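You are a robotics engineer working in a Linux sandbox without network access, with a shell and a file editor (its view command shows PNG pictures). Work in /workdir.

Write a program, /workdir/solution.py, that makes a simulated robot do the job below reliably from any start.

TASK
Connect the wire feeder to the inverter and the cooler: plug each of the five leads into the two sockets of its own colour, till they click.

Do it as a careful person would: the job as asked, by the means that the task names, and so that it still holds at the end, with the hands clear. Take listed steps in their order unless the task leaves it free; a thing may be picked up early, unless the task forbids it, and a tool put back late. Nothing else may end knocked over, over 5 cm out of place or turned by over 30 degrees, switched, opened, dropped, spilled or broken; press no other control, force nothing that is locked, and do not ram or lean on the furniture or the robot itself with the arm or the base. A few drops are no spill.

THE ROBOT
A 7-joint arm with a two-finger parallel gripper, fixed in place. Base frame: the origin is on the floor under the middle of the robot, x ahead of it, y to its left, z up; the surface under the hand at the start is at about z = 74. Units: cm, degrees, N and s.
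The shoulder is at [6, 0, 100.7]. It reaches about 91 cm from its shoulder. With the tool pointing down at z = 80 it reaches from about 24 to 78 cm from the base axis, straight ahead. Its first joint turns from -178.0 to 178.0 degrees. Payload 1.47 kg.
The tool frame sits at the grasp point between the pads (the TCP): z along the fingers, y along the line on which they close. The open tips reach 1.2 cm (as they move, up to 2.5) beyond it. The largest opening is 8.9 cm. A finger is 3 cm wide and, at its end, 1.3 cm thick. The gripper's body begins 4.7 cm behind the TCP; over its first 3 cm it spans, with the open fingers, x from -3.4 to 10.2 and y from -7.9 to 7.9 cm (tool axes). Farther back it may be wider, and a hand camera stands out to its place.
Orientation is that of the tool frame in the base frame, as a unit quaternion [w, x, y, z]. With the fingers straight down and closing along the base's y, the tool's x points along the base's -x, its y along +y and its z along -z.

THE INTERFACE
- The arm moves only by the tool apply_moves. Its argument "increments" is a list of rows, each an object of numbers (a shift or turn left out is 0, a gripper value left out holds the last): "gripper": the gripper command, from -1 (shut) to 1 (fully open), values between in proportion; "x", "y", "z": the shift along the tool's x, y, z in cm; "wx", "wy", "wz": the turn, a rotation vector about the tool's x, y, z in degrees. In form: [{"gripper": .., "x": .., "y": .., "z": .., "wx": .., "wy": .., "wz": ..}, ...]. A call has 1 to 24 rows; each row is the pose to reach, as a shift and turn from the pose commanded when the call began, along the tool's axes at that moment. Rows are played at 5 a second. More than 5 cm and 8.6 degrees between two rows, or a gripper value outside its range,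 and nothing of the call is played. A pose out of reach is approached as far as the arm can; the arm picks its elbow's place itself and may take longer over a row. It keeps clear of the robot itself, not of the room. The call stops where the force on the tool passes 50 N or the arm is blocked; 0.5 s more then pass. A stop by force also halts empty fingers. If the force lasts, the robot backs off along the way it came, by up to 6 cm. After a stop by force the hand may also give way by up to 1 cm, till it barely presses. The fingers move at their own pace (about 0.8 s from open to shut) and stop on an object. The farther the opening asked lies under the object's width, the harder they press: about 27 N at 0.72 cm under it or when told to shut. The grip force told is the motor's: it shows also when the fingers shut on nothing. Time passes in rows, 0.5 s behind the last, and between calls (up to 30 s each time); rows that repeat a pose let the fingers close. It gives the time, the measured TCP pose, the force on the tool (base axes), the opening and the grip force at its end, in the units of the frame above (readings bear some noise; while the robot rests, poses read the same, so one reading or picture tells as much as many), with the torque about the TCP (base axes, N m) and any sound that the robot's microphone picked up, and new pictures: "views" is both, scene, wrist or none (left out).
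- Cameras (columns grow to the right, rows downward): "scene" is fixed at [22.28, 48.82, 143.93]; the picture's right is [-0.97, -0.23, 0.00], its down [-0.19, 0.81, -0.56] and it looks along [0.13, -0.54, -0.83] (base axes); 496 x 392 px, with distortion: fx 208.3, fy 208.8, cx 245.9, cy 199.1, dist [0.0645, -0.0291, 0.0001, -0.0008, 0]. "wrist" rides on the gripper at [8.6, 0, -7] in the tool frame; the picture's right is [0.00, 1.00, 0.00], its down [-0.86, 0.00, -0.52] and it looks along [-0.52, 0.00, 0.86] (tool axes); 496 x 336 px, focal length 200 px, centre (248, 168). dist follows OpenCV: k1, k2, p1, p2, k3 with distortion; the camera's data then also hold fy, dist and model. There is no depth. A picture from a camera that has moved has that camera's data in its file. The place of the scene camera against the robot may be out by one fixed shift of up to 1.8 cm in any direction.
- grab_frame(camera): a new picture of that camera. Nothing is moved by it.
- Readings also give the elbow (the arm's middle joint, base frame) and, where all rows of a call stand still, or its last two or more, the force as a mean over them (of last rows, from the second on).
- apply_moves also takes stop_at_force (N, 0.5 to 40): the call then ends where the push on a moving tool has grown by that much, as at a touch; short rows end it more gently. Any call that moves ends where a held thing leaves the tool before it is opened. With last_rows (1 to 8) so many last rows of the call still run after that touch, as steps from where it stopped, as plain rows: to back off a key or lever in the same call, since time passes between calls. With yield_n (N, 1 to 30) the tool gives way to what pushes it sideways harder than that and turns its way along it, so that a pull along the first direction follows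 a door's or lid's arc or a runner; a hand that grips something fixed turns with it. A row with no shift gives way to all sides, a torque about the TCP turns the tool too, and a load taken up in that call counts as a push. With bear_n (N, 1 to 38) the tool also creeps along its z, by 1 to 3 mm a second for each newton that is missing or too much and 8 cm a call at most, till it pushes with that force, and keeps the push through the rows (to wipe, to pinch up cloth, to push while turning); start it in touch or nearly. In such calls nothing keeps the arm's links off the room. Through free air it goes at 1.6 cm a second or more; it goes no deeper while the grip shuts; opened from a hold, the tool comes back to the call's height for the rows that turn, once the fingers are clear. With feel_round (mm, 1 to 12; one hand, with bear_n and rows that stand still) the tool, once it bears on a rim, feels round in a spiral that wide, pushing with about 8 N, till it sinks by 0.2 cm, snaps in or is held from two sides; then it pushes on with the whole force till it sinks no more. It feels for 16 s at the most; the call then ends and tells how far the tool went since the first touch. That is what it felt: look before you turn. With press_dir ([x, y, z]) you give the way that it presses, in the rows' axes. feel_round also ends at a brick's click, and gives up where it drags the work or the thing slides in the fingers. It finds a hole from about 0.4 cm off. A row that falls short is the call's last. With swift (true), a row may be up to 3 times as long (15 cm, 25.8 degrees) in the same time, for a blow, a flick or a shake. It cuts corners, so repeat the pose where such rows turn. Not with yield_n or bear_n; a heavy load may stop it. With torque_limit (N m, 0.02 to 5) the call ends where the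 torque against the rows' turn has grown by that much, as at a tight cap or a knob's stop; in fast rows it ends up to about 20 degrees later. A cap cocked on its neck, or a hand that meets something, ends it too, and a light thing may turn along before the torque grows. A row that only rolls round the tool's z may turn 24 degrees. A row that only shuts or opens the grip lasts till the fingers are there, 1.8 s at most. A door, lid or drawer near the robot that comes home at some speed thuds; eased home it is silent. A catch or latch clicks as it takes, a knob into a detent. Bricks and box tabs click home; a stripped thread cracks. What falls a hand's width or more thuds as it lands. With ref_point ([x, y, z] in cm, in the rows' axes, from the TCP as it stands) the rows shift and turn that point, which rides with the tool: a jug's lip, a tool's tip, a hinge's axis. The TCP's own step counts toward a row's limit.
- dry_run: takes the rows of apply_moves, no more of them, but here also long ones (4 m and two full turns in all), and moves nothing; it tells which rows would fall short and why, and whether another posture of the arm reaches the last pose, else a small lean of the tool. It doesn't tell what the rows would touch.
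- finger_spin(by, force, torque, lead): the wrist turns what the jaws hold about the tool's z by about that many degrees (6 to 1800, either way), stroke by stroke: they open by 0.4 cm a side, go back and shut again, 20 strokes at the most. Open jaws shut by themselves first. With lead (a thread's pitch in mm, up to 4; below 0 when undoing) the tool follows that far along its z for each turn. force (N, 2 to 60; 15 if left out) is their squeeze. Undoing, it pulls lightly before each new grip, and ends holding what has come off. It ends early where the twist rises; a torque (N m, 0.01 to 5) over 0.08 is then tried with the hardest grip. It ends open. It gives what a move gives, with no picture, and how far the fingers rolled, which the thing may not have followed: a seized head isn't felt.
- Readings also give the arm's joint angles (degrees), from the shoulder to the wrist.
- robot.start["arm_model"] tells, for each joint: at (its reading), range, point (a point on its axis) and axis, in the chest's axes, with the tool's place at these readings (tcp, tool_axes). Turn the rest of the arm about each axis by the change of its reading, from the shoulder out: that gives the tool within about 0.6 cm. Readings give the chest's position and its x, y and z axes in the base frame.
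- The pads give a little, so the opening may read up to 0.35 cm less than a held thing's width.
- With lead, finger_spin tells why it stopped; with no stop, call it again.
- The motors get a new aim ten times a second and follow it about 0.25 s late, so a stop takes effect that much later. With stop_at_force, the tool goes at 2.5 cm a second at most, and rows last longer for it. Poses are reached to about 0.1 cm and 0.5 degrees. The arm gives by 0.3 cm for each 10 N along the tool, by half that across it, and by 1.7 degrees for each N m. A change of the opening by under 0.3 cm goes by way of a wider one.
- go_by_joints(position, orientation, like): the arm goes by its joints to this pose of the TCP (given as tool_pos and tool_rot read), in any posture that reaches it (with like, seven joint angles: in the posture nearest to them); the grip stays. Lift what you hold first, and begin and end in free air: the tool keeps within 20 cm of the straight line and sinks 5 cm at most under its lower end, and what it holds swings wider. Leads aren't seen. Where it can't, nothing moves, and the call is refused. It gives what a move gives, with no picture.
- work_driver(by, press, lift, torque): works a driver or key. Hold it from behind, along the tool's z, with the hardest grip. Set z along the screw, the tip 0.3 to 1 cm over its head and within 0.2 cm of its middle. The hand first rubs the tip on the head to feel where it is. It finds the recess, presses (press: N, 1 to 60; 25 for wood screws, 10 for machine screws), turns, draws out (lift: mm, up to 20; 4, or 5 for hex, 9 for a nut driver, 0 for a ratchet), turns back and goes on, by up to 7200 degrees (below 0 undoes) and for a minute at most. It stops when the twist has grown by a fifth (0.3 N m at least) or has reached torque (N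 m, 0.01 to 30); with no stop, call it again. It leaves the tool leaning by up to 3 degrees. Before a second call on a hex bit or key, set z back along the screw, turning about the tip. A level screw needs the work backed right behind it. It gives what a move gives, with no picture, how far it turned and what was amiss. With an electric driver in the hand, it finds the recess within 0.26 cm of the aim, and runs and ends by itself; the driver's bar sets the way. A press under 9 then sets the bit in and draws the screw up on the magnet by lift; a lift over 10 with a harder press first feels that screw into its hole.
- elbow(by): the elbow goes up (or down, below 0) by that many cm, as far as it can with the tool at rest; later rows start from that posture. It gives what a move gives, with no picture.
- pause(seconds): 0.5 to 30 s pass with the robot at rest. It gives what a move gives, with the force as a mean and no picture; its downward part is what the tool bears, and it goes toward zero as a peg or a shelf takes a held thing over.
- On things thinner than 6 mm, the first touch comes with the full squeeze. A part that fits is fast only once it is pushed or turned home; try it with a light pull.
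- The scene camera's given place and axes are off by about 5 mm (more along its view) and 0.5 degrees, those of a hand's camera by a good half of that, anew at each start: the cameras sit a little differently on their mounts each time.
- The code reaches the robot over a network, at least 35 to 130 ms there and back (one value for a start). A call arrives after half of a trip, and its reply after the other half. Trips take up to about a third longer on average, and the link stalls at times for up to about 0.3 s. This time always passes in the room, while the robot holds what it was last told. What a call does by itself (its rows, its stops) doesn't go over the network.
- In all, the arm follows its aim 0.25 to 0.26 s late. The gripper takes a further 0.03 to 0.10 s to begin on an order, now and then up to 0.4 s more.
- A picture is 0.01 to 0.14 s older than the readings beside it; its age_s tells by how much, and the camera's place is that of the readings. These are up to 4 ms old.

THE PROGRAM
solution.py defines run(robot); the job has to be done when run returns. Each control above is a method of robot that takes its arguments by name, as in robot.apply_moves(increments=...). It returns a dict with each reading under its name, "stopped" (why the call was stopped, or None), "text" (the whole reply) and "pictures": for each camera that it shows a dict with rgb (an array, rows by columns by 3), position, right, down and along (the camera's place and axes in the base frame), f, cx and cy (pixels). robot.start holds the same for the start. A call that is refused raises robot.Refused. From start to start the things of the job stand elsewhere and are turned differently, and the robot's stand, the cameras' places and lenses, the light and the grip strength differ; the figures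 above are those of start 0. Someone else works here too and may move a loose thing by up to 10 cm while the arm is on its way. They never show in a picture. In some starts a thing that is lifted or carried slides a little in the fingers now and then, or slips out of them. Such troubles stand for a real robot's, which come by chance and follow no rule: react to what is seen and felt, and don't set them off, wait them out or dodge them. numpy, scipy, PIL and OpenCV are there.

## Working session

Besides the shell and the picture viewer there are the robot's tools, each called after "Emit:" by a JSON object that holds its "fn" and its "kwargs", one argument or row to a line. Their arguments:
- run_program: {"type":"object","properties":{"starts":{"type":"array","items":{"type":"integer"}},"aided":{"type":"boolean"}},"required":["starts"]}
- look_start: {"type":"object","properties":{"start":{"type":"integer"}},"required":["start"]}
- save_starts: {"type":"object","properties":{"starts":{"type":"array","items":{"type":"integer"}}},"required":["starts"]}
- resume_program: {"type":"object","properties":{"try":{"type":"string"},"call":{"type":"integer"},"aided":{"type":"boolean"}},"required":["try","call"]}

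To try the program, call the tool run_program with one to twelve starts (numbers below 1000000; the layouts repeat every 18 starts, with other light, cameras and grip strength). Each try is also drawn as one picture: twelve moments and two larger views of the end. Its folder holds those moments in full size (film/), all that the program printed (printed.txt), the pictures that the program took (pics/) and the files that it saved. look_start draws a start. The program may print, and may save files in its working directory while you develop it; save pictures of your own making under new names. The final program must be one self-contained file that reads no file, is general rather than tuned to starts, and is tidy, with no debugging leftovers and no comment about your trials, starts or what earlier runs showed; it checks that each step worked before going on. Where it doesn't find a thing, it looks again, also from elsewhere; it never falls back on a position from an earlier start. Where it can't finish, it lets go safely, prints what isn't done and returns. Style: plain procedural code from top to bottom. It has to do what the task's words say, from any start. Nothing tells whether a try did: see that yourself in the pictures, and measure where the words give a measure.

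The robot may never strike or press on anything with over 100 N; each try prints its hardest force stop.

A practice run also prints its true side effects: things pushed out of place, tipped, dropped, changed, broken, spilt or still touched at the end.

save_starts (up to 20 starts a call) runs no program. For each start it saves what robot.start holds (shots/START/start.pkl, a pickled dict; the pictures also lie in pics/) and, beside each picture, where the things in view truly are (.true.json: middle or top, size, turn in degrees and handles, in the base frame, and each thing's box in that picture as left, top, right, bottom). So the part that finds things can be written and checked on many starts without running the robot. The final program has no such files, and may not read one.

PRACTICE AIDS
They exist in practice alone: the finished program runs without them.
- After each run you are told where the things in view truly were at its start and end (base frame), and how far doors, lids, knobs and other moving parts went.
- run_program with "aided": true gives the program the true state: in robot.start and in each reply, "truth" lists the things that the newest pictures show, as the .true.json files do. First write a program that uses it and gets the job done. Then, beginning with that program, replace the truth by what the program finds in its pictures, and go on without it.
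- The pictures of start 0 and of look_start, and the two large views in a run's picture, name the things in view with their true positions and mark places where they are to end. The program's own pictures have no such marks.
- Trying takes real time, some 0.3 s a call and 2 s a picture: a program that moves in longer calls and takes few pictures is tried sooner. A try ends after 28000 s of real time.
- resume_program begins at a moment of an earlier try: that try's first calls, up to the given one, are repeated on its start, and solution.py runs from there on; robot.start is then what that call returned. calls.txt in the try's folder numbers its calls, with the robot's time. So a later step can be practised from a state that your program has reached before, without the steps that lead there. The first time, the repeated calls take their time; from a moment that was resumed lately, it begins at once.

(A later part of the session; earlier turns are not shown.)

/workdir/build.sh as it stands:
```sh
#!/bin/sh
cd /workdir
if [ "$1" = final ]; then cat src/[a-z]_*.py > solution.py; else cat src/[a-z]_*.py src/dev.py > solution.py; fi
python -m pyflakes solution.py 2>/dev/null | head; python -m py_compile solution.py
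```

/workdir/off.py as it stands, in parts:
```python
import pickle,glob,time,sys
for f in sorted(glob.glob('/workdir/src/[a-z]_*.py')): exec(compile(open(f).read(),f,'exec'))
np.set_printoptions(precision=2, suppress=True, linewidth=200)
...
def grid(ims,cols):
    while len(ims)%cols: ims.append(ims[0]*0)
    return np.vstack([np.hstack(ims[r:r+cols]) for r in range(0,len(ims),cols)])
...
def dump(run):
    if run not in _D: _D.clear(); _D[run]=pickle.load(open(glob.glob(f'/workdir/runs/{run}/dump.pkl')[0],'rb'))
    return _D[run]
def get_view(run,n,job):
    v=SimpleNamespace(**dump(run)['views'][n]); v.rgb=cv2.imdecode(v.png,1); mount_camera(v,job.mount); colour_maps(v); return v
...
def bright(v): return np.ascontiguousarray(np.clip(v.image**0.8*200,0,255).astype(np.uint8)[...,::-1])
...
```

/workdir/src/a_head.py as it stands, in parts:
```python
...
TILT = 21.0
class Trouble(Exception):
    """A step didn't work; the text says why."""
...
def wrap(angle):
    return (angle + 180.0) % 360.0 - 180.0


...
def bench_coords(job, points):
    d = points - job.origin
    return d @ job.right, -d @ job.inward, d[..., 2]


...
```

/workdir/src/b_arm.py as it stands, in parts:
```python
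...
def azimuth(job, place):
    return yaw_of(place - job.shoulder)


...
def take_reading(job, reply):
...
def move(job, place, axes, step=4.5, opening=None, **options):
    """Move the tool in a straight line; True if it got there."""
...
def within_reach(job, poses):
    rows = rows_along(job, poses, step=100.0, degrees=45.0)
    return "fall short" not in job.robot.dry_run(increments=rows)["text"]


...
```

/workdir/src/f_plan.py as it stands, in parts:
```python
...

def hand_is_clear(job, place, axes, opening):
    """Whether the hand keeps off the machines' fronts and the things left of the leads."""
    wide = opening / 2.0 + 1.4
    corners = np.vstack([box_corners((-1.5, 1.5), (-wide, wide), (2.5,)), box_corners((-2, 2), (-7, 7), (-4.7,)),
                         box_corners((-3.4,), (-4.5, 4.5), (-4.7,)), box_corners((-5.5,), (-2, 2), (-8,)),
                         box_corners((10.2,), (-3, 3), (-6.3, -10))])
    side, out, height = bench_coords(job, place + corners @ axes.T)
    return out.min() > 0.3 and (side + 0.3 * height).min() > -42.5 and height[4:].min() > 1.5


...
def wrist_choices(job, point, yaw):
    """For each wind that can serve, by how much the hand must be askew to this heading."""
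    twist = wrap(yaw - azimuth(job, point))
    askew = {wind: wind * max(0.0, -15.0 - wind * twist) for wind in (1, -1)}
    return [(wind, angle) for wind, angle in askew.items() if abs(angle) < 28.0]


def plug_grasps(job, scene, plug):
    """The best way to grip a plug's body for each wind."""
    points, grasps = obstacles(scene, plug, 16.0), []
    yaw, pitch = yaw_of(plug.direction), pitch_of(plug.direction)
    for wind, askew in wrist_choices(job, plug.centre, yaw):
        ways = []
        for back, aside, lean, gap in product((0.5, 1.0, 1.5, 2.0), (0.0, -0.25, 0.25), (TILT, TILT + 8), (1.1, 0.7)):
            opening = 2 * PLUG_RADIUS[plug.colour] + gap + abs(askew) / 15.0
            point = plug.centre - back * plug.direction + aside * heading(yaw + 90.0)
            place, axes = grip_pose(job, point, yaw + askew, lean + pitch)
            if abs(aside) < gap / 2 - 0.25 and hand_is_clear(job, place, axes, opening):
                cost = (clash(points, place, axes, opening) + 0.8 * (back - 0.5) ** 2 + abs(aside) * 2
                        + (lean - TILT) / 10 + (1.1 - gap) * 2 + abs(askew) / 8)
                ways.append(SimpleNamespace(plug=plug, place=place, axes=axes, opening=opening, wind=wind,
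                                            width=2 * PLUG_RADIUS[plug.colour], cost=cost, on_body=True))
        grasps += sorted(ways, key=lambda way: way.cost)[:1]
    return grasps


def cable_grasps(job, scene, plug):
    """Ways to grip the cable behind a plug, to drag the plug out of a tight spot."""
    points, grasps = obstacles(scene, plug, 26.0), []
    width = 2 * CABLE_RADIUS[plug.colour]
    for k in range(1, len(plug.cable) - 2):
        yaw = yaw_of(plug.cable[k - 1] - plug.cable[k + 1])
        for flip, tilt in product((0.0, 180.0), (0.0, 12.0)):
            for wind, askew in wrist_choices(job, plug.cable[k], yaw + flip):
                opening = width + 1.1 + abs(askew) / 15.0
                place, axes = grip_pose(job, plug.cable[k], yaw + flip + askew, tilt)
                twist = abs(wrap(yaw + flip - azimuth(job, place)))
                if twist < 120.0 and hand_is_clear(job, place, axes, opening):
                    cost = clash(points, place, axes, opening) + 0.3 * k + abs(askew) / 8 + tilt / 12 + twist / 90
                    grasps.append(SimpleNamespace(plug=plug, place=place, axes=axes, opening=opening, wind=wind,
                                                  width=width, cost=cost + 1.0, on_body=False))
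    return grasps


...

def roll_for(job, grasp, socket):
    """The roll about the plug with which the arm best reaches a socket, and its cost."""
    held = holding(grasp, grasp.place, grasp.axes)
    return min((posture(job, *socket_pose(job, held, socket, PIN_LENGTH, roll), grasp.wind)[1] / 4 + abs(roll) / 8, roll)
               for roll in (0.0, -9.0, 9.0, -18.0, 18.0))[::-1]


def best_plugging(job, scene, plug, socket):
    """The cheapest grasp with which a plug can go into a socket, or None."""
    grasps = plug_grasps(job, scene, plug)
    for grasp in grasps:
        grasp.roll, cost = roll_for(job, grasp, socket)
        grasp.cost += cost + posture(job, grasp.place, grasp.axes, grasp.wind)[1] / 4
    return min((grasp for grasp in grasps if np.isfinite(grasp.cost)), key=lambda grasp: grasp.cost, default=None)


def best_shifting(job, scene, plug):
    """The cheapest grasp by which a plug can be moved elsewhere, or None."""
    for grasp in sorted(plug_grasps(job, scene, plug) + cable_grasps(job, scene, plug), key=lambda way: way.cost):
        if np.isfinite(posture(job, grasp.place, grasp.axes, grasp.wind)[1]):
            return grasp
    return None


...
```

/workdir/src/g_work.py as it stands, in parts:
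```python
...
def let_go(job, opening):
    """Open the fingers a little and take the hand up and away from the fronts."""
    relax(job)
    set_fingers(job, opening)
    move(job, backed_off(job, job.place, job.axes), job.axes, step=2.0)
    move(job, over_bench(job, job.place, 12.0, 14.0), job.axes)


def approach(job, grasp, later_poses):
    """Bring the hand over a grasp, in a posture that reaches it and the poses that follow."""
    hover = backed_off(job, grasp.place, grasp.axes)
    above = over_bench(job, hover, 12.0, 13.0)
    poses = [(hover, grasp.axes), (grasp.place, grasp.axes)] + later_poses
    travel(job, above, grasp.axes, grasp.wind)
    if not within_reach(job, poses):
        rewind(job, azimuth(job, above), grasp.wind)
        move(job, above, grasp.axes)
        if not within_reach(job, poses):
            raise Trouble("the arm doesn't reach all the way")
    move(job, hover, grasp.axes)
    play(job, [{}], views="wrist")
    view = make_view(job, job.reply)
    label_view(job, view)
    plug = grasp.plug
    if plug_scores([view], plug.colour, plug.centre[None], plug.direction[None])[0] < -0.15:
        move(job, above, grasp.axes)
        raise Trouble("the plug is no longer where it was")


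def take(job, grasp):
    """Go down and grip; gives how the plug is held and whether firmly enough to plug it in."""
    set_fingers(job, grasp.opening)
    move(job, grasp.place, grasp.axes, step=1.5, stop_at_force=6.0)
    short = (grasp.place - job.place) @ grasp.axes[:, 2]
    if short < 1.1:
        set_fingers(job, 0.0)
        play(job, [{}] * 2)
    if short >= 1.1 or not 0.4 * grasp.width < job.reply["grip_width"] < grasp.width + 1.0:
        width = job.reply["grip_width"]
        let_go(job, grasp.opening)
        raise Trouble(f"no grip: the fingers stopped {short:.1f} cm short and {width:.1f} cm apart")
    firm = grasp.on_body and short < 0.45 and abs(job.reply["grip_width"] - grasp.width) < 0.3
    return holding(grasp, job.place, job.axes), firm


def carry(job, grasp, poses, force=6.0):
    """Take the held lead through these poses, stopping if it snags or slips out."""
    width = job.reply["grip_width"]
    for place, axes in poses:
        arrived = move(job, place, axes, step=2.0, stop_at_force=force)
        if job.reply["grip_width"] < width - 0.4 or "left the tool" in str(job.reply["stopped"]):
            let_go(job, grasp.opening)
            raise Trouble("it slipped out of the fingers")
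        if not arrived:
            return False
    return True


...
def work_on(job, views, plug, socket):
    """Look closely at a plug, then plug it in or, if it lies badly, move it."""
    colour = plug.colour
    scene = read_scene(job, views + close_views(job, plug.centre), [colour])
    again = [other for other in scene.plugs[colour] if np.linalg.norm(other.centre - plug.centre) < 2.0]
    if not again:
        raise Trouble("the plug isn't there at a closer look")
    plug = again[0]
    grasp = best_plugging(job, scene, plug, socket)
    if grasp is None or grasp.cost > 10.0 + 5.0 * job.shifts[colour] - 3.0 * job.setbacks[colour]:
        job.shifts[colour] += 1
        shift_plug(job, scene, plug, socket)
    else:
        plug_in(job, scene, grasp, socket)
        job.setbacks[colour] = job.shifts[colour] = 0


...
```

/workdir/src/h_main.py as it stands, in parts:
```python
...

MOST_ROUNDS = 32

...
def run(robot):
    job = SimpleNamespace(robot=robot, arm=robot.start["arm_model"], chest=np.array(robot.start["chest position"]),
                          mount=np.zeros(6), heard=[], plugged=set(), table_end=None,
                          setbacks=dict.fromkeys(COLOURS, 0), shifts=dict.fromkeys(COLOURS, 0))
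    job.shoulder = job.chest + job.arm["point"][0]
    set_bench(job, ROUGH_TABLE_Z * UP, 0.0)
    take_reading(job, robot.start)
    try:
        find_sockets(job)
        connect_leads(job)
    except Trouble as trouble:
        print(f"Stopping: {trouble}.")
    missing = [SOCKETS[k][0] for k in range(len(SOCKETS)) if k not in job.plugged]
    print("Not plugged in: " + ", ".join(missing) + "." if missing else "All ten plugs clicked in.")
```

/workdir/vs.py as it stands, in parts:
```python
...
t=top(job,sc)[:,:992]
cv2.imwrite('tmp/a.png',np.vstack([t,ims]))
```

```bash
cd /workdir && python - <<'EOF'
def sub(f,a,b):
    s=open('/workdir/src/'+f).read(); assert a in s,(f,a); open('/workdir/src/'+f,'w').write(s.replace(a,b))
s=open('/workdir/src/f_plan.py').read()
i=s.index('def roll_for'); j=s.index('def best_shifting')
s=s[:i]+'''def best_plugging(job, scene, plug, socket):
    """The cheapest grasp with which a plug can go into a socket, or None.

    Rolling the hand about the plug lets the last joint serve a little beyond its range.
    """
    grasps = []
    for grasp in plug_grasps(job, scene, plug):
        twist = grasp.wind * wrap(job.yaw - azimuth(job, job.sockets[socket]))
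        grasp.roll = grasp.wind * np.clip(0.8 * (6.0 - twist), 0.0, 22.0)
        grasp.cost += abs(grasp.roll) / 10 + max(0.0, -16.0 - twist) / 3
        if twist > -29.0:
            grasps.append(grasp)
    return min(grasps, key=lambda grasp: grasp.cost, default=None)


'''+s[j:]
s=s.replace('''def hand_is_clear''','''def history_cost(job, place):
    """The cost of gripping again where it has failed before."""
    return 12.0 * sum(np.linalg.norm(place - failed) < 1.8 for failed in job.failed_grasps)


def hand_is_clear''')
s=s.replace("+ (lean - TILT) / 10 + (1.1 - gap) * 2 + abs(askew) / 8)","+ (lean - TILT) / 10 + (1.1 - gap) * 2 + abs(askew) / 8 + history_cost(job, place))")
s=s.replace("width=width, cost=cost + 1.0, on_body","width=width, cost=cost + 1.0 + history_cost(job, place), on_body")
s=s.replace("askew = {wind: wind * max(0.0, -15.0 - wind * twist)","askew = {wind: wind * max(0.0, -14.0 - wind * twist)")
open('/workdir/src/f_plan.py','w').write(s)
sub('g_work.py','''        if not within_reach(job, poses):
            raise Trouble''','''        if not within_reach(job, poses):
            job.failed_grasps.append(grasp.place)
            raise Trouble''')
sub('g_work.py','''        let_go(job, grasp.opening)
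        raise Trouble(f"no grip''','''        let_go(job, grasp.opening)
        job.failed_grasps.append(grasp.place)
        raise Trouble(f"no grip''')
sub('g_work.py','''        arrived = move(job, place, axes, step=2.0, stop_at_force=force)
''','''        arrived = move(job, place, axes, step=2.0, stop_at_force=force)
        for elbow_drop in (0.0, 5.0):
            if not arrived and not job.reply["stopped"]:
                if elbow_drop:
                    take_reading(job, job.robot.elbow(by=-elbow_drop))
                arrived = move(job, place, axes, step=2.0, stop_at_force=force)
''')
sub('g_work.py',"grasp.cost > 10.0 + 5.0 * job.shifts[colour] - 3.0 * job.setbacks[colour]","grasp.cost > 11.0 + 4.0 * job.shifts[colour]")
sub('h_main.py',"plugged=set(), table_end=None,","plugged=set(), table_end=None, failed_grasps=[],")
sub('h_main.py',"MOST_ROUNDS = 32","MOST_ROUNDS = 20")
EOF
./build.sh; nproc
```

```text
2
```

Emit:
{"fn": "run_program", "kwargs": {
  "starts": [0,1,2,3,4,5,7,9,11,14,16,17],
  "aided": true
}}

```text
start 0: the program ran to its end; ended at 1000 s after 695 calls; force stops 0; side effects: none; picture: runs/011_start0/film.png
truly, at the start (base frame, cm): yellow control lead middle [14.1, 37.2, 74.5]; yellow plug middle [23.0, 45.3, 74.9], turned -62.0 degrees; yellow plug middle [25.8, 40.0, 74.9], turned -62.0 degrees; black power lead middle [26.9, 27.0, 74.6]; black plug middle [35.4, 35.4, 75.1], turned -60.0 degrees; black plug middle [38.4, 30.2, 75.1], turned -60.0 degrees; red water hose middle [40.6, 23.8, 74.5]; red plug middle [50.1, 31.1, 74.8], turned -67.0 degrees; red plug middle [52.4, 25.6, 74.8], turned -66.0 degrees; green gas hose middle [49.8, 3.9, 74.5]; green plug middle [54.7, 14.9, 74.8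], turned -38.0 degrees; green plug middle [59.4, 11.1, 74.8], turned -38.0 degrees; blue water hose middle [57.0, -0.7, 74.5]; blue plug middle [64.7, 8.5, 74.8], turned -55.0 degrees; blue plug middle [68.2, 3.6, 74.8], turned -55.0 degrees
truly, at the end (base frame, cm): yellow control lead middle [34.9, 37.4, 78.5]; yellow plug middle [35.6, 51.8, 79.0], turned -44.0 degrees; yellow plug middle [49.6, 37.8, 79.0], turned -49.0 degrees; black power lead middle [24.5, 42.9, 75.9]; black plug middle [31.7, 55.7, 79.0], turned -45.0 degrees; black plug middle [36.7, 33.9, 75.2], turned -112.0 degrees; red water hose middle [50.2, 18.7, 76.0]; red plug middle [47.8, 31.7, 74.9], turned -9.0 degrees; red plug middle [61.4, 26.1, 79.0], turned -45.0 degrees; green gas hose middle [39.6, 33.8, 76.8]; green plug middle [39.5, 47.9, 79.0], turned -42.0 degrees; green plug middle [53.5, 33.9, 79.0], turned -48.0 degrees; blue water hose middle [55.4, 16.5, 77.3]; blue plug middle [57.6, 29.9, 79.0], turned -43.0 degrees; blue plug middle [68.6, 18.8, 79.0], turned -46.0 degrees; brass tip holder middle [5.4, 52.0, 76.5], turned -45.0 degrees
The red plug: no grip: the fingers stopped 1.8 cm short and 2.9 cm apart.
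The red plug: no grip: the fingers stopped 3.6 cm short and 2.8 cm apart.
The red plug: the grip is poor.
The red plug: the grip is poor.
The red plug: the plug isn't there at a closer look.
The red plug: the plug isn't there at a closer look.
The red plug: the plug isn't there at a closer look.
The red plug: the plug isn't there at a closer look.
The red plug: the plug isn't there at a closer look.
The red plug: the plug isn't there at a closer look.
Not plugged in: black, red.

start 1: the program ran to its end; ended at 975 s after 666 calls; force stops 0; side effects: none; picture: runs/011_start1/film.png
truly, at the start (base frame, cm): yellow control lead middle [35.9, 32.9, 74.4]; yellow plug middle [42.6, 38.6, 74.9], turned -32.0 degrees; yellow plug middle [47.7, 35.4, 74.9], turned -33.0 degrees; black power lead middle [34.5, 18.3, 74.8]; black plug middle [36.2, 30.0, 75.1], turned -24.0 degrees; black plug middle [42.1, 27.9, 75.1], turned -25.0 degrees; red water hose middle [36.5, 14.6, 74.6]; red plug middle [44.5, 22.9, 75.0], turned -57.0 degrees; red plug middle [46.4, 20.8, 74.8], turned -45.0 degrees; green gas hose middle [50.2, 13.0, 74.5]; green plug middle [54.8, 24.0, 74.8], turned -37.0 degrees; green plug middle [58.8, 21.3, 74.8], turned -33.0 degrees; blue water hose middle [57.1, 4.7, 74.5]; blue plug middle [65.6, 13.2, 74.8], turned -60.0 degrees; blue plug middle [68.6, 8.0, 74.8], turned -59.0 degrees
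truly, at the end (base frame, cm): yellow control lead middle [38.3, 35.8, 76.9]; yellow plug middle [39.2, 48.3, 79.0], turned -43.0 degrees; yellow plug middle [53.2, 34.2, 78.9], turned -46.0 degrees; black power lead middle [33.3, 36.1, 75.8]; black plug middle [35.3, 52.1, 78.9], turned -43.0 degrees; black plug middle [47.0, 24.3, 75.2], turned -123.0 degrees; red water hose middle [58.9, 12.9, 78.1]; red plug middle [76.0, 11.4, 79.0], turned 133.0 degrees; red plug middle [43.3, 25.4, 76.5], turned -124.0 degrees; green gas hose middle [42.5, 29.9, 78.1]; green plug middle [43.1, 44.4, 79.0], turned -43.0 degrees; green plug middle [57.1, 30.4, 79.0], turned -48.0 degrees; blue water hose middle [58.8, 13.0, 77.4]; blue plug middle [61.1, 26.3, 79.0], turned -43.0 degrees; blue plug middle [72.1, 15.3, 79.0], turned -47.0 degrees
The black plug: there is no room for the fingers.
The black plug: the plug isn't there at a closer look.
The black plug has come out of its socket.
The red plug: the arm doesn't reach all the way.
The red plug: the arm doesn't reach all the way.
The red plug: the plug isn't there at a closer look.
The red plug: the plug isn't there at a closer look.
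The red plug: the plug isn't there at a closer look.
The red plug: the plug isn't there at a closer look.
The red plug: the plug isn't there at a closer look.
The red plug: the plug isn't there at a closer look.
Not plugged in: black, black, red.

start 2: the program ran to its end; ended at 1089 s after 741 calls; force stops 0; side effects: none; picture: runs/011_start2/film.png
truly, at the start (base frame, cm): yellow control lead middle [33.8, -0.4, 74.5]; yellow plug middle [45.8, 0.6, 74.9], turned -100.0 degrees; yellow plug middle [44.8, -5.3, 74.9], turned -100.0 degrees; black power lead middle [43.4, -12.7, 74.6]; black plug middle [52.8, -5.0, 75.1], turned -65.0 degrees; black plug middle [55.1, -10.6, 75.1], turned -64.0 degrees; red water hose middle [34.7, -16.6, 74.8]; red plug middle [46.2, -18.6, 75.0], turned -114.0 degrees; red plug middle [44.9, -22.5, 74.9], turned -106.0 degrees; green gas hose middle [41.3, -26.5, 74.5]; green plug middle [53.3, -27.8, 74.8], turned -110.0 degrees; green plug middle [51.1, -33.4, 74.8], turned -111.0 degrees; blue water hose middle [40.9, -44.1, 74.5]; blue plug middle [52.7, -41.9, 74.8], turned -94.0 degrees; blue plug middle [52.3, -47.9, 74.8], turned -94.0 degrees; brass tip holder middle [35.6, 28.0, 76.5], turned -90.0 degrees
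truly, at the end (base frame, cm): yellow control lead middle [46.2, -2.9, 77.9]; yellow plug middle [56.8, 6.4, 79.0], turned -89.0 degrees; black power lead middle [46.4, -0.4, 77.1]; black plug middle [56.8, 11.8, 79.0], turned -86.0 degrees; black plug middle [55.5, -11.0, 75.2], turned -90.0 degrees; red water hose middle [45.8, -37.8, 77.5]; red plug middle [56.8, -30.0, 79.0], turned -90.0 degrees; red plug middle [56.8, -45.7, 79.0], turned -91.0 degrees; green gas hose middle [47.5, -5.6, 79.0]; green plug middle [56.8, 1.1, 78.9], turned -94.0 degrees; green plug middle [56.8, -18.8, 79.0], turned -96.0 degrees; blue water hose middle [45.7, -32.3, 77.9]; blue plug middle [56.8, -24.6, 79.0], turned -89.0 degrees; blue plug middle [56.8, -40.2, 79.0], turned -91.0 degrees; brass tip holder middle [35.6, 28.0, 76.5], turned -90.0 degrees; gas diffuser middle [35.6, 34.5, 76.4], turned -90.0 degrees
The green plug: it doesn't click.
The green plug: no grip: the fingers stopped 2.6 cm short and 2.8 cm apart.
The black plug has come out of its socket.
The black plug: no grip: the fingers stopped 4.0 cm short and 3.3 cm apart.
The black plug: there is no room for the fingers.
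The black plug: there is no room for the fingers.
The black plug: the plug isn't there at a closer look.
The black plug: the plug isn't there at a closer look.
The black plug: the plug isn't there at a closer look.
Not plugged in: black, black.

start 3: the program ran to its end; ended at 1496 s after 891 calls; force stops 1, the hardest at 50 N; side effects: none; picture: runs/011_start3/film.png
truly, at the start (base frame, cm): yellow control lead middle [42.1, 10.9, 74.5]; yellow plug middle [53.6, 14.5, 74.9], turned -87.0 degrees; yellow plug middle [53.9, 8.5, 74.9], turned -87.0 degrees; black power lead middle [45.1, 2.0, 74.6]; black plug middle [57.0, 1.9, 75.1], turned -105.0 degrees; black plug middle [55.5, -3.9, 75.1], turned -105.0 degrees; red water hose middle [42.9, -13.7, 74.5]; red plug middle [54.8, -12.2, 74.8], turned -97.0 degrees; red plug middle [54.1, -18.2, 74.8], turned -97.0 degrees; green gas hose middle [40.4, -34.8, 74.8]; green plug middle [48.1, -25.6, 74.8], turned -53.0 degrees; green plug middle [50.9, -29.5, 74.9], turned -50.0 degrees; blue water hose middle [45.0, -34.3, 75.3]; blue plug middle [54.1, -41.6, 75.0], turned -141.0 degrees; blue plug middle [52.4, -43.2, 74.9], turned -128.0 degrees
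truly, at the end (base frame, cm): yellow control lead middle [56.9, 3.7, 78.1]; yellow plug middle [66.7, 11.5, 78.8], turned -89.0 degrees; yellow plug middle [66.8, -8.4, 79.0], turned -94.0 degrees; black power lead middle [47.9, 8.5, 75.1]; black plug middle [59.9, 13.4, 78.9], turned -76.0 degrees; black plug middle [57.2, -0.3, 75.1], turned -117.0 degrees; red water hose middle [36.4, -26.8, 74.5]; red plug middle [48.6, -25.4, 74.8], turned -97.0 degrees; red plug middle [47.1, -31.0, 74.8], turned -92.0 degrees; green gas hose middle [56.5, -4.9, 78.6]; green plug middle [66.8, 5.8, 79.0], turned -87.0 degrees; green plug middle [66.8, -14.0, 79.0], turned -91.0 degrees; blue water hose middle [55.8, -27.4, 77.5]; blue plug middle [66.8, -19.6, 79.0], turned -89.0 degrees; blue plug middle [66.8, -35.2, 79.0], turned -92.0 degrees
The red plug: it doesn't click.
The black plug: the lead is held back on the way.
The green plug: it slipped out of the fingers.
The green plug: it slipped out of the fingers.
The green plug: the grip is poor.
The green plug: it doesn't click.
The black plug: the lead is held back on the way.
The red plug: the grip is poor.
The red plug: it doesn't click.
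The red plug: it doesn't click.
The red plug: it doesn't click.
Not plugged in: black, black, red, red.

start 4: the program ran to its end; ended at 947 s after 637 calls; force stops 0; side effects: none; picture: runs/011_start4/film.png
truly, at the start (base frame, cm): yellow control lead middle [33.2, 9.5, 74.5]; yellow plug middle [44.2, 5.4, 74.9], turned -123.0 degrees; yellow plug middle [42.8, 3.1, 74.9], turned -111.0 degrees; black power lead middle [38.0, -3.7, 74.6]; black plug middle [49.4, -7.5, 75.1], turned -122.0 degrees; black plug middle [46.1, -12.5, 75.1], turned -123.0 degrees; red water hose middle [41.4, -25.4, 74.5]; red plug middle [51.3, -18.7, 74.8], turned -71.0 degrees; red plug middle [53.3, -24.4, 74.8], turned -71.0 degrees; green gas hose middle [31.7, -36.5, 74.5]; green plug middle [43.7, -36.7, 74.8], turned -105.0 degrees; green plug middle [42.1, -42.4, 74.8], turned -105.0 degrees; blue water hose middle [39.1, -42.6, 74.8]; blue plug middle [50.4, -46.1, 74.8], turned -120.0 degrees; blue plug middle [47.4, -51.3, 74.8], turned -120.0 degrees
truly, at the end (base frame, cm): yellow control lead middle [46.5, -6.7, 78.3]; yellow plug middle [56.8, 1.5, 79.0], turned -90.0 degrees; yellow plug middle [56.8, -18.4, 79.0], turned -93.0 degrees; black power lead middle [46.3, -4.1, 78.0]; black plug middle [56.8, 6.9, 79.0], turned -87.0 degrees; black plug middle [56.8, -12.9, 78.9], turned -92.0 degrees; red water hose middle [45.7, -42.9, 77.5]; red plug middle [56.8, -35.1, 79.0], turned -89.0 degrees; red plug middle [56.8, -50.7, 78.9], turned -92.0 degrees; green gas hose middle [31.9, -36.8, 74.5]; green plug middle [43.5, -38.9, 74.8], turned -113.0 degrees; green plug middle [42.1, -42.5, 74.8], turned -105.0 degrees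; blue water hose middle [47.2, -37.3, 78.3]; blue plug middle [56.8, -45.2, 79.0], turned -92.0 degrees; blue plug middle [56.8, -29.6, 79.0], turned -88.0 degrees; brass tip holder middle [35.6, 23.0, 76.5], turned -90.0 degrees
The yellow plug: the arm doesn't reach all the way.
The black plug has come out of its socket.
The black plug: the plug isn't there at a closer look.
The black plug: the plug isn't there at a closer look.
The black plug: the plug isn't there at a closer look.
The black plug: the plug isn't there at a closer look.
The black plug: the plug isn't there at a closer look.
The green plug: the plug isn't there at a closer look.
The black plug: the plug isn't there at a closer look.
The yellow plug: the arm doesn't reach all the way.
The black plug: the plug isn't there at a closer look.
The black plug: the plug isn't there at a closer look.
Not plugged in: black, green, green.

start 5: the program ran to its end; ended at 727 s after 579 calls; force stops 0; side effects: none; picture: runs/011_start5/film.png
truly, at the start (base frame, cm): yellow control lead middle [27.4, 38.6, 74.5]; yellow plug middle [30.7, 50.2, 74.9], turned -30.0 degrees; yellow plug middle [35.9, 47.1, 74.9], turned -30.0 degrees; black power lead middle [30.6, 22.1, 74.6]; black plug middle [39.7, 29.9, 75.1], turned -64.0 degrees; black plug middle [42.3, 24.5, 75.1], turned -64.0 degrees; red water hose middle [50.8, 7.9, 74.5]; red plug middle [52.9, 19.7, 74.8], turned -25.0 degrees; red plug middle [58.3, 17.2, 74.8], turned -25.0 degrees; green gas hose middle [60.6, -1.3, 74.5]; green plug middle [62.8, 10.5, 74.8], turned -25.0 degrees; green plug middle [68.3, 8.0, 74.8], turned -25.0 degrees; blue water hose middle [57.1, -10.3, 74.7]; blue plug middle [62.1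, 0.6, 74.9], turned -38.0 degrees; blue plug middle [66.7, -3.0, 74.8], turned -39.0 degrees
truly, at the end (base frame, cm): yellow control lead middle [41.9, 30.5, 77.7]; yellow plug middle [42.7, 44.8, 78.9], turned -44.0 degrees; yellow plug middle [56.7, 30.7, 79.0], turned -48.0 degrees; black power lead middle [29.6, 23.9, 74.6]; black plug middle [32.8, 37.1, 75.1], turned -30.0 degrees; black plug middle [43.1, 25.5, 75.1], turned -67.0 degrees; red water hose middle [66.1, 5.7, 77.8]; red plug middle [68.5, 19.0, 79.0], turned -45.0 degrees; red plug middle [79.5, 7.9, 79.0], turned -47.0 degrees; green gas hose middle [46.3, 26.4, 77.1]; green plug middle [46.6, 40.8, 79.0], turned -42.0 degrees; green plug middle [60.6, 26.8, 79.0], turned -46.0 degrees; blue water hose middle [47.4, 8.8, 74.8]; blue plug middle [48.3, 23.7, 76.3], turned -18.0 degrees; blue plug middle [62.3, 6.6, 74.8], turned -84.0 degrees; brass tip holder middle [12.4, 45.0, 76.5], turned -45.0 degrees
The green plug: the plug isn't there at a closer look.
The green plug: the plug isn't there at a closer look.
The green plug: the plug isn't there at a closer look.
The green plug: the plug isn't there at a closer look.
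The blue plug: the plug isn't there at a closer look.
The blue plug: the plug isn't there at a closer look.
The black plug: the plug isn't there at a closer look.
The black plug: the plug isn't there at a closer look.
The blue plug: the plug isn't there at a closer look.
The blue plug: the plug isn't there at a closer look.
The black plug: the plug isn't there at a closer look.
The blue plug: the plug isn't there at a closer look.
The black plug: the plug isn't there at a closer look.
Not plugged in: black, black, blue, blue.

start 7: the program ran to its end; ended at 1131 s after 749 calls; force stops 1, the hardest at 56 N; side effects: hu blue lead is still touched; picture: runs/011_start7/film.png
truly, at the start (base frame, cm): yellow control lead middle [19.1, 37.5, 74.5]; yellow plug middle [27.0, 46.5, 74.9], turned -56.0 degrees; yellow plug middle [30.4, 41.6, 74.9], turned -56.0 degrees; black power lead middle [30.3, 35.0, 74.6]; black plug middle [40.8, 40.7, 75.1], turned -76.0 degrees; black plug middle [42.3, 34.9, 75.1], turned -76.0 degrees; red water hose middle [45.3, 18.2, 74.7]; red plug middle [51.0, 28.9, 74.8], turned -43.0 degrees; red plug middle [55.7, 24.1, 74.9], turned -45.0 degrees; green gas hose middle [46.9, 14.2, 74.7]; green plug middle [58.6, 16.2, 74.9], turned -95.0 degrees; green plug middle [58.5, 11.0, 74.8], turned -92.0 degrees; blue water hose middle [67.5, -2.4, 74.5]; blue plug middle [72.1, 8.7, 74.8], turned -37.0 degrees; blue plug middle [76.9, 5.1, 74.8], turned -37.0 degrees
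truly, at the end (base frame, cm): yellow control lead middle [38.6, 33.8, 78.2]; yellow plug middle [39.1, 48.3, 79.0], turned -45.0 degrees; yellow plug middle [53.2, 34.2, 79.1], turned -46.0 degrees; black power lead middle [35.1, 37.3, 77.9]; black plug middle [35.3, 52.1, 79.0], turned -42.0 degrees; black plug middle [49.3, 38.1, 79.0], turned -47.0 degrees; red water hose middle [62.6, 9.6, 76.9]; red plug middle [65.0, 22.4, 79.0], turned -42.0 degrees; red plug middle [76.0, 11.5, 79.0], turned -47.0 degrees; green gas hose middle [54.6, 11.7, 74.6]; green plug middle [62.5, 20.1, 74.9], turned 147.0 degrees; green plug middle [60.9, 21.5, 74.9], turned 136.0 degrees; blue water hose middle [57.9, 14.5, 83.8]; blue plug middle [61.0, 26.2, 79.5], turned -44.0 degrees; blue plug middle [71.8, 15.4, 79.3], turned -55.0 degrees
The green plug: no grip: the fingers stopped 2.0 cm short and 2.8 cm apart.
The red plug: it doesn't click.
The black plug has come out of its socket.
The green plug: no grip: the fingers stopped 1.1 cm short and 0.0 cm apart.
The black plug has come out of its socket.
The black plug: there is no room for the fingers.
The black plug: the plug isn't there at a closer look.
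The black plug: the plug isn't there at a closer look.
The green plug: no grip: the fingers stopped 1.3 cm short and 1.8 cm apart.
The black plug: the plug isn't there at a closer look.
The green plug: it slipped out of the fingers.
Not plugged in: black, green, black, green.

start 9: the program ran to its end; ended at 1076 s after 748 calls; force stops 0; side effects: none; picture: runs/011_start9/film.png
truly, at the start (base frame, cm): yellow control lead middle [32.8, 6.4, 74.5]; yellow plug middle [45.1, 5.9, 74.9], turned -105.0 degrees; yellow plug middle [42.6, -0.2, 75.0], turned -109.0 degrees; black power lead middle [42.2, 2.3, 75.5]; black plug middle [54.0, 0.8, 75.2], turned -111.0 degrees; black plug middle [52.3, -3.9, 75.4], turned -106.0 degrees; red water hose middle [42.3, -16.0, 74.5]; red plug middle [52.9, -10.8, 74.8], turned -79.0 degrees; red plug middle [54.4, -16.6, 74.8], turned -79.0 degrees; green gas hose middle [36.1, -25.0, 74.7]; green plug middle [46.3, -30.1, 74.9], turned 72.0 degrees; green plug middle [44.2, -32.5, 75.1], turned 38.0 degrees; blue water hose middle [36.1, -44.0, 74.5]; blue plug middle [47.0, -39.1, 74.8], turned -80.0 degrees; blue plug middle [48.0, -45.0, 74.8], turned -80.0 degrees
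truly, at the end (base frame, cm): yellow control lead middle [46.4, 1.3, 77.4]; yellow plug middle [56.8, 11.4, 79.0], turned -88.0 degrees; yellow plug middle [56.8, -8.4, 79.0], turned -92.0 degrees; black power lead middle [45.0, -2.8, 77.2]; black plug middle [55.6, 2.7, 75.3], turned -73.0 degrees; black plug middle [56.8, -3.1, 78.9], turned -89.0 degrees; red water hose middle [45.7, -32.8, 77.7]; red plug middle [56.8, -25.1, 79.0], turned -89.0 degrees; red plug middle [56.8, -40.7, 79.0], turned -92.0 degrees; green gas hose middle [46.3, -3.7, 77.8]; green plug middle [56.8, -13.9, 79.0], turned 88.0 degrees; green plug middle [56.8, 5.9, 79.0], turned 92.0 degrees; blue water hose middle [36.1, -44.0, 74.5]; blue plug middle [47.0, -39.1, 74.8], turned -80.0 degrees; blue plug middle [48.0, -45.0, 74.8], turned -80.0 degrees; brass tip holder middle [35.6, 33.0, 76.5], turned -90.0 degrees
The black plug has come out of its socket.
The yellow plug: the grip is poor.
The black plug: no grip: the fingers stopped 0.0 cm short and 0.0 cm apart.
The black plug: the lead is held back on the way.
The black plug: the grip is poor.
The black plug: the lead is held back on the way.
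The black plug: the lead is held back on the way.
The black plug: the grip is poor.
The blue plug: the plug isn't there at a closer look.
The green plug: the grip is poor.
The blue plug: the plug isn't there at a closer look.
The black plug: the plug isn't there at a closer look.
Not plugged in: black, black, blue, blue.

start 11: the program ran to its end; ended at 1332 s after 801 calls; force stops 0; side effects: none; picture: runs/011_start11/film.png
truly, at the start (base frame, cm): yellow control lead middle [12.9, 41.7, 74.5]; yellow plug middle [19.5, 51.8, 74.9], turned -48.0 degrees; yellow plug middle [23.5, 47.4, 74.9], turned -47.0 degrees; black power lead middle [31.3, 35.0, 74.6]; black plug middle [38.3, 44.6, 75.1], turned -50.0 degrees; black plug middle [42.1, 40.0, 75.1], turned -50.0 degrees; red water hose middle [34.7, 17.5, 74.5]; red plug middle [39.8, 28.3, 74.8], turned -40.0 degrees; red plug middle [44.4, 24.5, 74.8], turned -40.0 degrees; green gas hose middle [52.0, 13.9, 74.5]; green plug middle [56.4, 25.0, 74.8], turned -36.0 degrees; green plug middle [61.3, 21.5, 74.8], turned -36.0 degrees; blue water hose middle [59.4, 5.4, 74.5]; blue plug middle [64.2, 16.4, 74.8], turned -38.0 degrees; blue plug middle [68.9, 12.7, 74.8], turned -38.0 degrees
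truly, at the end (base frame, cm): yellow control lead middle [31.5, 35.4, 77.4]; yellow plug middle [27.9, 47.7, 75.3], turned -9.0 degrees; yellow plug middle [46.0, 41.3, 79.0], turned -48.0 degrees; black power lead middle [27.9, 44.6, 77.4]; black plug middle [28.2, 59.2, 79.0], turned -42.0 degrees; black plug middle [42.2, 45.2, 79.0], turned -48.0 degrees; red water hose middle [57.1, 10.1, 75.9]; red plug middle [48.6, 21.8, 74.9], turned 21.0 degrees; red plug middle [69.0, 18.4, 79.0], turned -45.0 degrees; green gas hose middle [35.1, 37.5, 77.0]; green plug middle [35.9, 51.4, 78.9], turned -42.0 degrees; green plug middle [49.9, 37.4, 79.0], turned -48.0 degrees; blue water hose middle [51.6, 20.2, 77.4]; blue plug middle [54.0, 33.4, 78.9], turned -44.0 degrees; blue plug middle [65.0, 22.4, 79.0], turned -47.0 degrees; brass tip holder middle [1.8, 55.6, 76.5], turned -45.0 degrees
The blue plug: the grip is poor.
The blue plug: the grip is poor.
The black plug has come out of its socket.
The black plug has come out of its socket.
The yellow plug: the grip is poor.
The yellow plug: the arm doesn't reach all the way.
The yellow plug: the arm doesn't reach all the way.
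The yellow plug: the arm doesn't reach all the way.
The yellow plug: it doesn't click.
The yellow plug: the arm doesn't reach all the way.
The yellow plug: the arm doesn't reach all the way.
Not plugged in: black, yellow, black, red.

start 14: the program ran to its end; ended at 865 s after 629 calls; force stops 0; side effects: none; picture: runs/011_start14/film.png
truly, at the start (base frame, cm): yellow control lead middle [33.5, 30.3, 74.5]; yellow plug middle [36.5, 41.8, 74.9], turned -28.0 degrees; yellow plug middle [41.8, 39.0, 74.9], turned -28.0 degrees; black power lead middle [37.8, 16.1, 75.0]; black plug middle [37.7, 27.6, 75.1], turned -15.0 degrees; black plug middle [41.7, 27.4, 75.2], turned -6.0 degrees; red water hose middle [42.3, 12.7, 74.5]; red plug middle [51.6, 20.1, 74.8], turned -65.0 degrees; red plug middle [53.4, 16.3, 74.8], turned -57.0 degrees; green gas hose middle [46.0, 4.9, 74.5]; green plug middle [55.9, 11.7, 74.8], turned -70.0 degrees; green plug middle [58.0, 6.0, 74.8], turned -70.0 degrees; blue water hose middle [64.4, -7.6, 74.5]; blue plug middle [68.1, 3.8, 74.8], turned -32.0 degrees; blue plug middle [73.2, 0.6, 74.8], turned -32.0 degrees
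truly, at the end (base frame, cm): yellow control lead middle [42.1, 30.4, 78.0]; yellow plug middle [42.7, 44.8, 79.0], turned -45.0 degrees; yellow plug middle [56.8, 30.7, 79.0], turned -46.0 degrees; black power lead middle [40.5, 16.0, 74.6]; black plug middle [39.1, 27.5, 75.1], turned -6.0 degrees; black plug middle [42.1, 27.4, 75.1], turned 6.0 degrees; red water hose middle [66.0, 5.8, 77.2]; red plug middle [68.4, 18.8, 78.9], turned -43.0 degrees; red plug middle [79.5, 7.9, 79.0], turned -48.0 degrees; green gas hose middle [46.2, 26.3, 77.8]; green plug middle [46.6, 40.8, 79.0], turned -43.0 degrees; green plug middle [60.6, 26.8, 79.0], turned -46.0 degrees; blue water hose middle [65.0, 5.1, 77.0]; blue plug middle [75.7, 11.7, 79.0], turned -44.0 degrees; brass tip holder middle [12.4, 45.0, 76.5], turned -45.0 degrees; gas diffuser middle [7.8, 49.6, 76.4], turned -45.0 degrees
The blue plug: the plug isn't there at a closer look.
The blue plug: it slipped out of the fingers.
The blue plug: no grip: the fingers stopped 0.5 cm short and 0.0 cm apart.
The black plug: the plug isn't there at a closer look.
The black plug: the plug isn't there at a closer look.
No loose plug is in sight.
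No loose plug is in sight.
The black plug: the plug isn't there at a closer look.
The black plug: the plug isn't there at a closer look.
The black plug: the plug isn't there at a closer look.
The black plug: the plug isn't there at a closer look.
Not plugged in: black, black, blue.

start 16: the program ran to its end; ended at 1057 s after 743 calls; force stops 0; side effects: none; picture: runs/011_start16/film.png
truly, at the start (base frame, cm): yellow control lead middle [37.8, 18.9, 74.5]; yellow plug middle [48.2, 25.0, 74.9], turned -74.0 degrees; yellow plug middle [49.9, 19.2, 74.9], turned -74.0 degrees; black power lead middle [30.0, 0.4, 74.9]; black plug middle [38.2, 7.8, 75.4], turned 142.0 degrees; black plug middle [40.3, 5.0, 75.2], turned 104.0 degrees; red water hose middle [34.7, -9.3, 74.5]; red plug middle [46.4, -8.4, 74.8], turned -101.0 degrees; red plug middle [45.9, -13.7, 74.8], turned -97.0 degrees; green gas hose middle [42.2, -19.2, 74.5]; green plug middle [53.4, -23.3, 74.8], turned -125.0 degrees; green plug middle [50.0, -28.2, 74.8], turned -125.0 degrees; blue water hose middle [38.2, -42.9, 74.4]; blue plug middle [47.2, -34.9, 74.8], turned -63.0 degrees; blue plug middle [49.9, -40.2, 74.8], turned -63.0 degrees
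truly, at the end (base frame, cm): yellow control lead middle [46.3, 6.5, 78.0]; yellow plug middle [56.8, 16.5, 79.0], turned -90.0 degrees; yellow plug middle [56.8, -3.5, 79.0], turned -90.0 degrees; black power lead middle [26.5, 7.8, 74.6]; black plug middle [38.2, 7.5, 75.2], turned 103.0 degrees; black plug middle [37.5, 11.6, 75.1], turned 95.0 degrees; red water hose middle [45.8, -27.8, 77.5]; red plug middle [56.8, -20.0, 79.0], turned -90.0 degrees; red plug middle [56.8, -35.7, 79.0], turned -92.0 degrees; green gas hose middle [46.5, 0.4, 77.6]; green plug middle [56.7, 10.9, 78.9], turned -88.0 degrees; blue water hose middle [45.7, -22.4, 77.8]; blue plug middle [56.8, -14.6, 79.0], turned -88.0 degrees; blue plug middle [56.8, -30.2, 79.0], turned -92.0 degrees; brass tip holder middle [35.6, 38.0, 76.5], turned -90.0 degrees; gas diffuser middle [35.6, 44.5, 76.4], turned -90.0 degrees
The green plug: no grip: the fingers stopped 1.2 cm short and 2.7 cm apart.
The green plug: the grip is poor.
The yellow plug: no grip: the fingers stopped 2.6 cm short and 3.0 cm apart.
The black plug: the plug isn't there at a closer look.
The black plug: the plug isn't there at a closer look.
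The black plug: the plug isn't there at a closer look.
Not plugged in: black, black.

start 17: the program ran to its end; ended at 956 s after 660 calls; force stops 0; side effects: none; picture: runs/011_start17/film.png
truly, at the start (base frame, cm): yellow control lead middle [33.2, 26.3, 74.5]; yellow plug middle [44.8, 23.2, 74.9], turned -120.0 degrees; yellow plug middle [41.8, 18.0, 74.9], turned -119.0 degrees; black power lead middle [32.1, 6.5, 74.9]; black plug middle [41.6, 12.2, 75.4], turned 130.0 degrees; black plug middle [43.3, 8.7, 75.2], turned 93.0 degrees; red water hose middle [37.2, -2.5, 74.5]; red plug middle [49.3, -2.3, 74.8], turned -104.0 degrees; red plug middle [47.8, -8.0, 74.8], turned -103.0 degrees; green gas hose middle [41.0, -15.8, 74.5]; green plug middle [53.0, -16.0, 74.8], turned -105.0 degrees; green plug middle [51.5, -21.8, 74.8], turned -105.0 degrees; blue water hose middle [29.8, -37.1, 74.5]; blue plug middle [39.7, -30.4, 74.8], turned -70.0 degrees; blue plug middle [41.7, -36.0, 74.8], turned -70.0 degrees
truly, at the end (base frame, cm): yellow control lead middle [46.2, 6.4, 78.1]; yellow plug middle [56.8, 16.5, 79.0], turned -89.0 degrees; yellow plug middle [56.8, -3.5, 79.0], turned -90.0 degrees; black power lead middle [32.4, 6.3, 75.8]; black plug middle [42.4, 11.6, 75.1], turned 125.0 degrees; black plug middle [43.5, 8.6, 75.2], turned 90.0 degrees; red water hose middle [45.9, -27.9, 77.9]; red plug middle [56.8, -20.0, 79.0], turned -90.0 degrees; red plug middle [56.7, -35.8, 78.9], turned -90.0 degrees; green gas hose middle [46.6, 0.3, 77.9]; green plug middle [56.8, 10.9, 79.0], turned -88.0 degrees; green plug middle [56.8, -9.0, 79.0], turned -90.0 degrees; blue water hose middle [45.8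, -22.4, 77.5]; blue plug middle [56.8, -14.6, 79.0], turned -88.0 degrees; blue plug middle [56.8, -30.2, 78.9], turned -91.0 degrees; brass tip holder middle [35.6, 38.0, 76.5], turned -90.0 degrees
The green plug: no grip: the fingers stopped 1.7 cm short and 2.8 cm apart.
The green plug: the arm doesn't reach all the way.
The green plug: the arm doesn't reach all the way.
The black plug: there is no room for the fingers.
The black plug: there is no room for the fingers.
The black plug: there is no room for the fingers.
The black plug: there is no room for the fingers.
The black plug: the plug isn't there at a closer look.
The black plug: there is no room for the fingers.
The black plug: there is no room for the fingers.
Not plugged in: black, black.
```

```bash
cd /workdir && cat > ends.py <<'EOF'
from off import *
ims=[]
for run in sys.argv[1:]:
    D=dump(run); e=[s for s in D['scenes'] if len(s['views'])==4][-1]; job=SimpleNamespace(**e['job'])
    vs=[get_view(run,n,job) for n in e['views'][1:3]]
    vs.sort(key=lambda v:-bench_coords(job,v.place)[0])
    im=np.hstack([bright(v)[:250] for v in vs]); cv2.putText(im,run,(5,15),0,.5,(0,255,255),1); ims.append(im)
cv2.imwrite('tmp/a.png',grid(ims,2))
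EOF
python ends.py 011_start{0,1,2,4,5,9,11,14,16,17}
```

```text
(no output)
```

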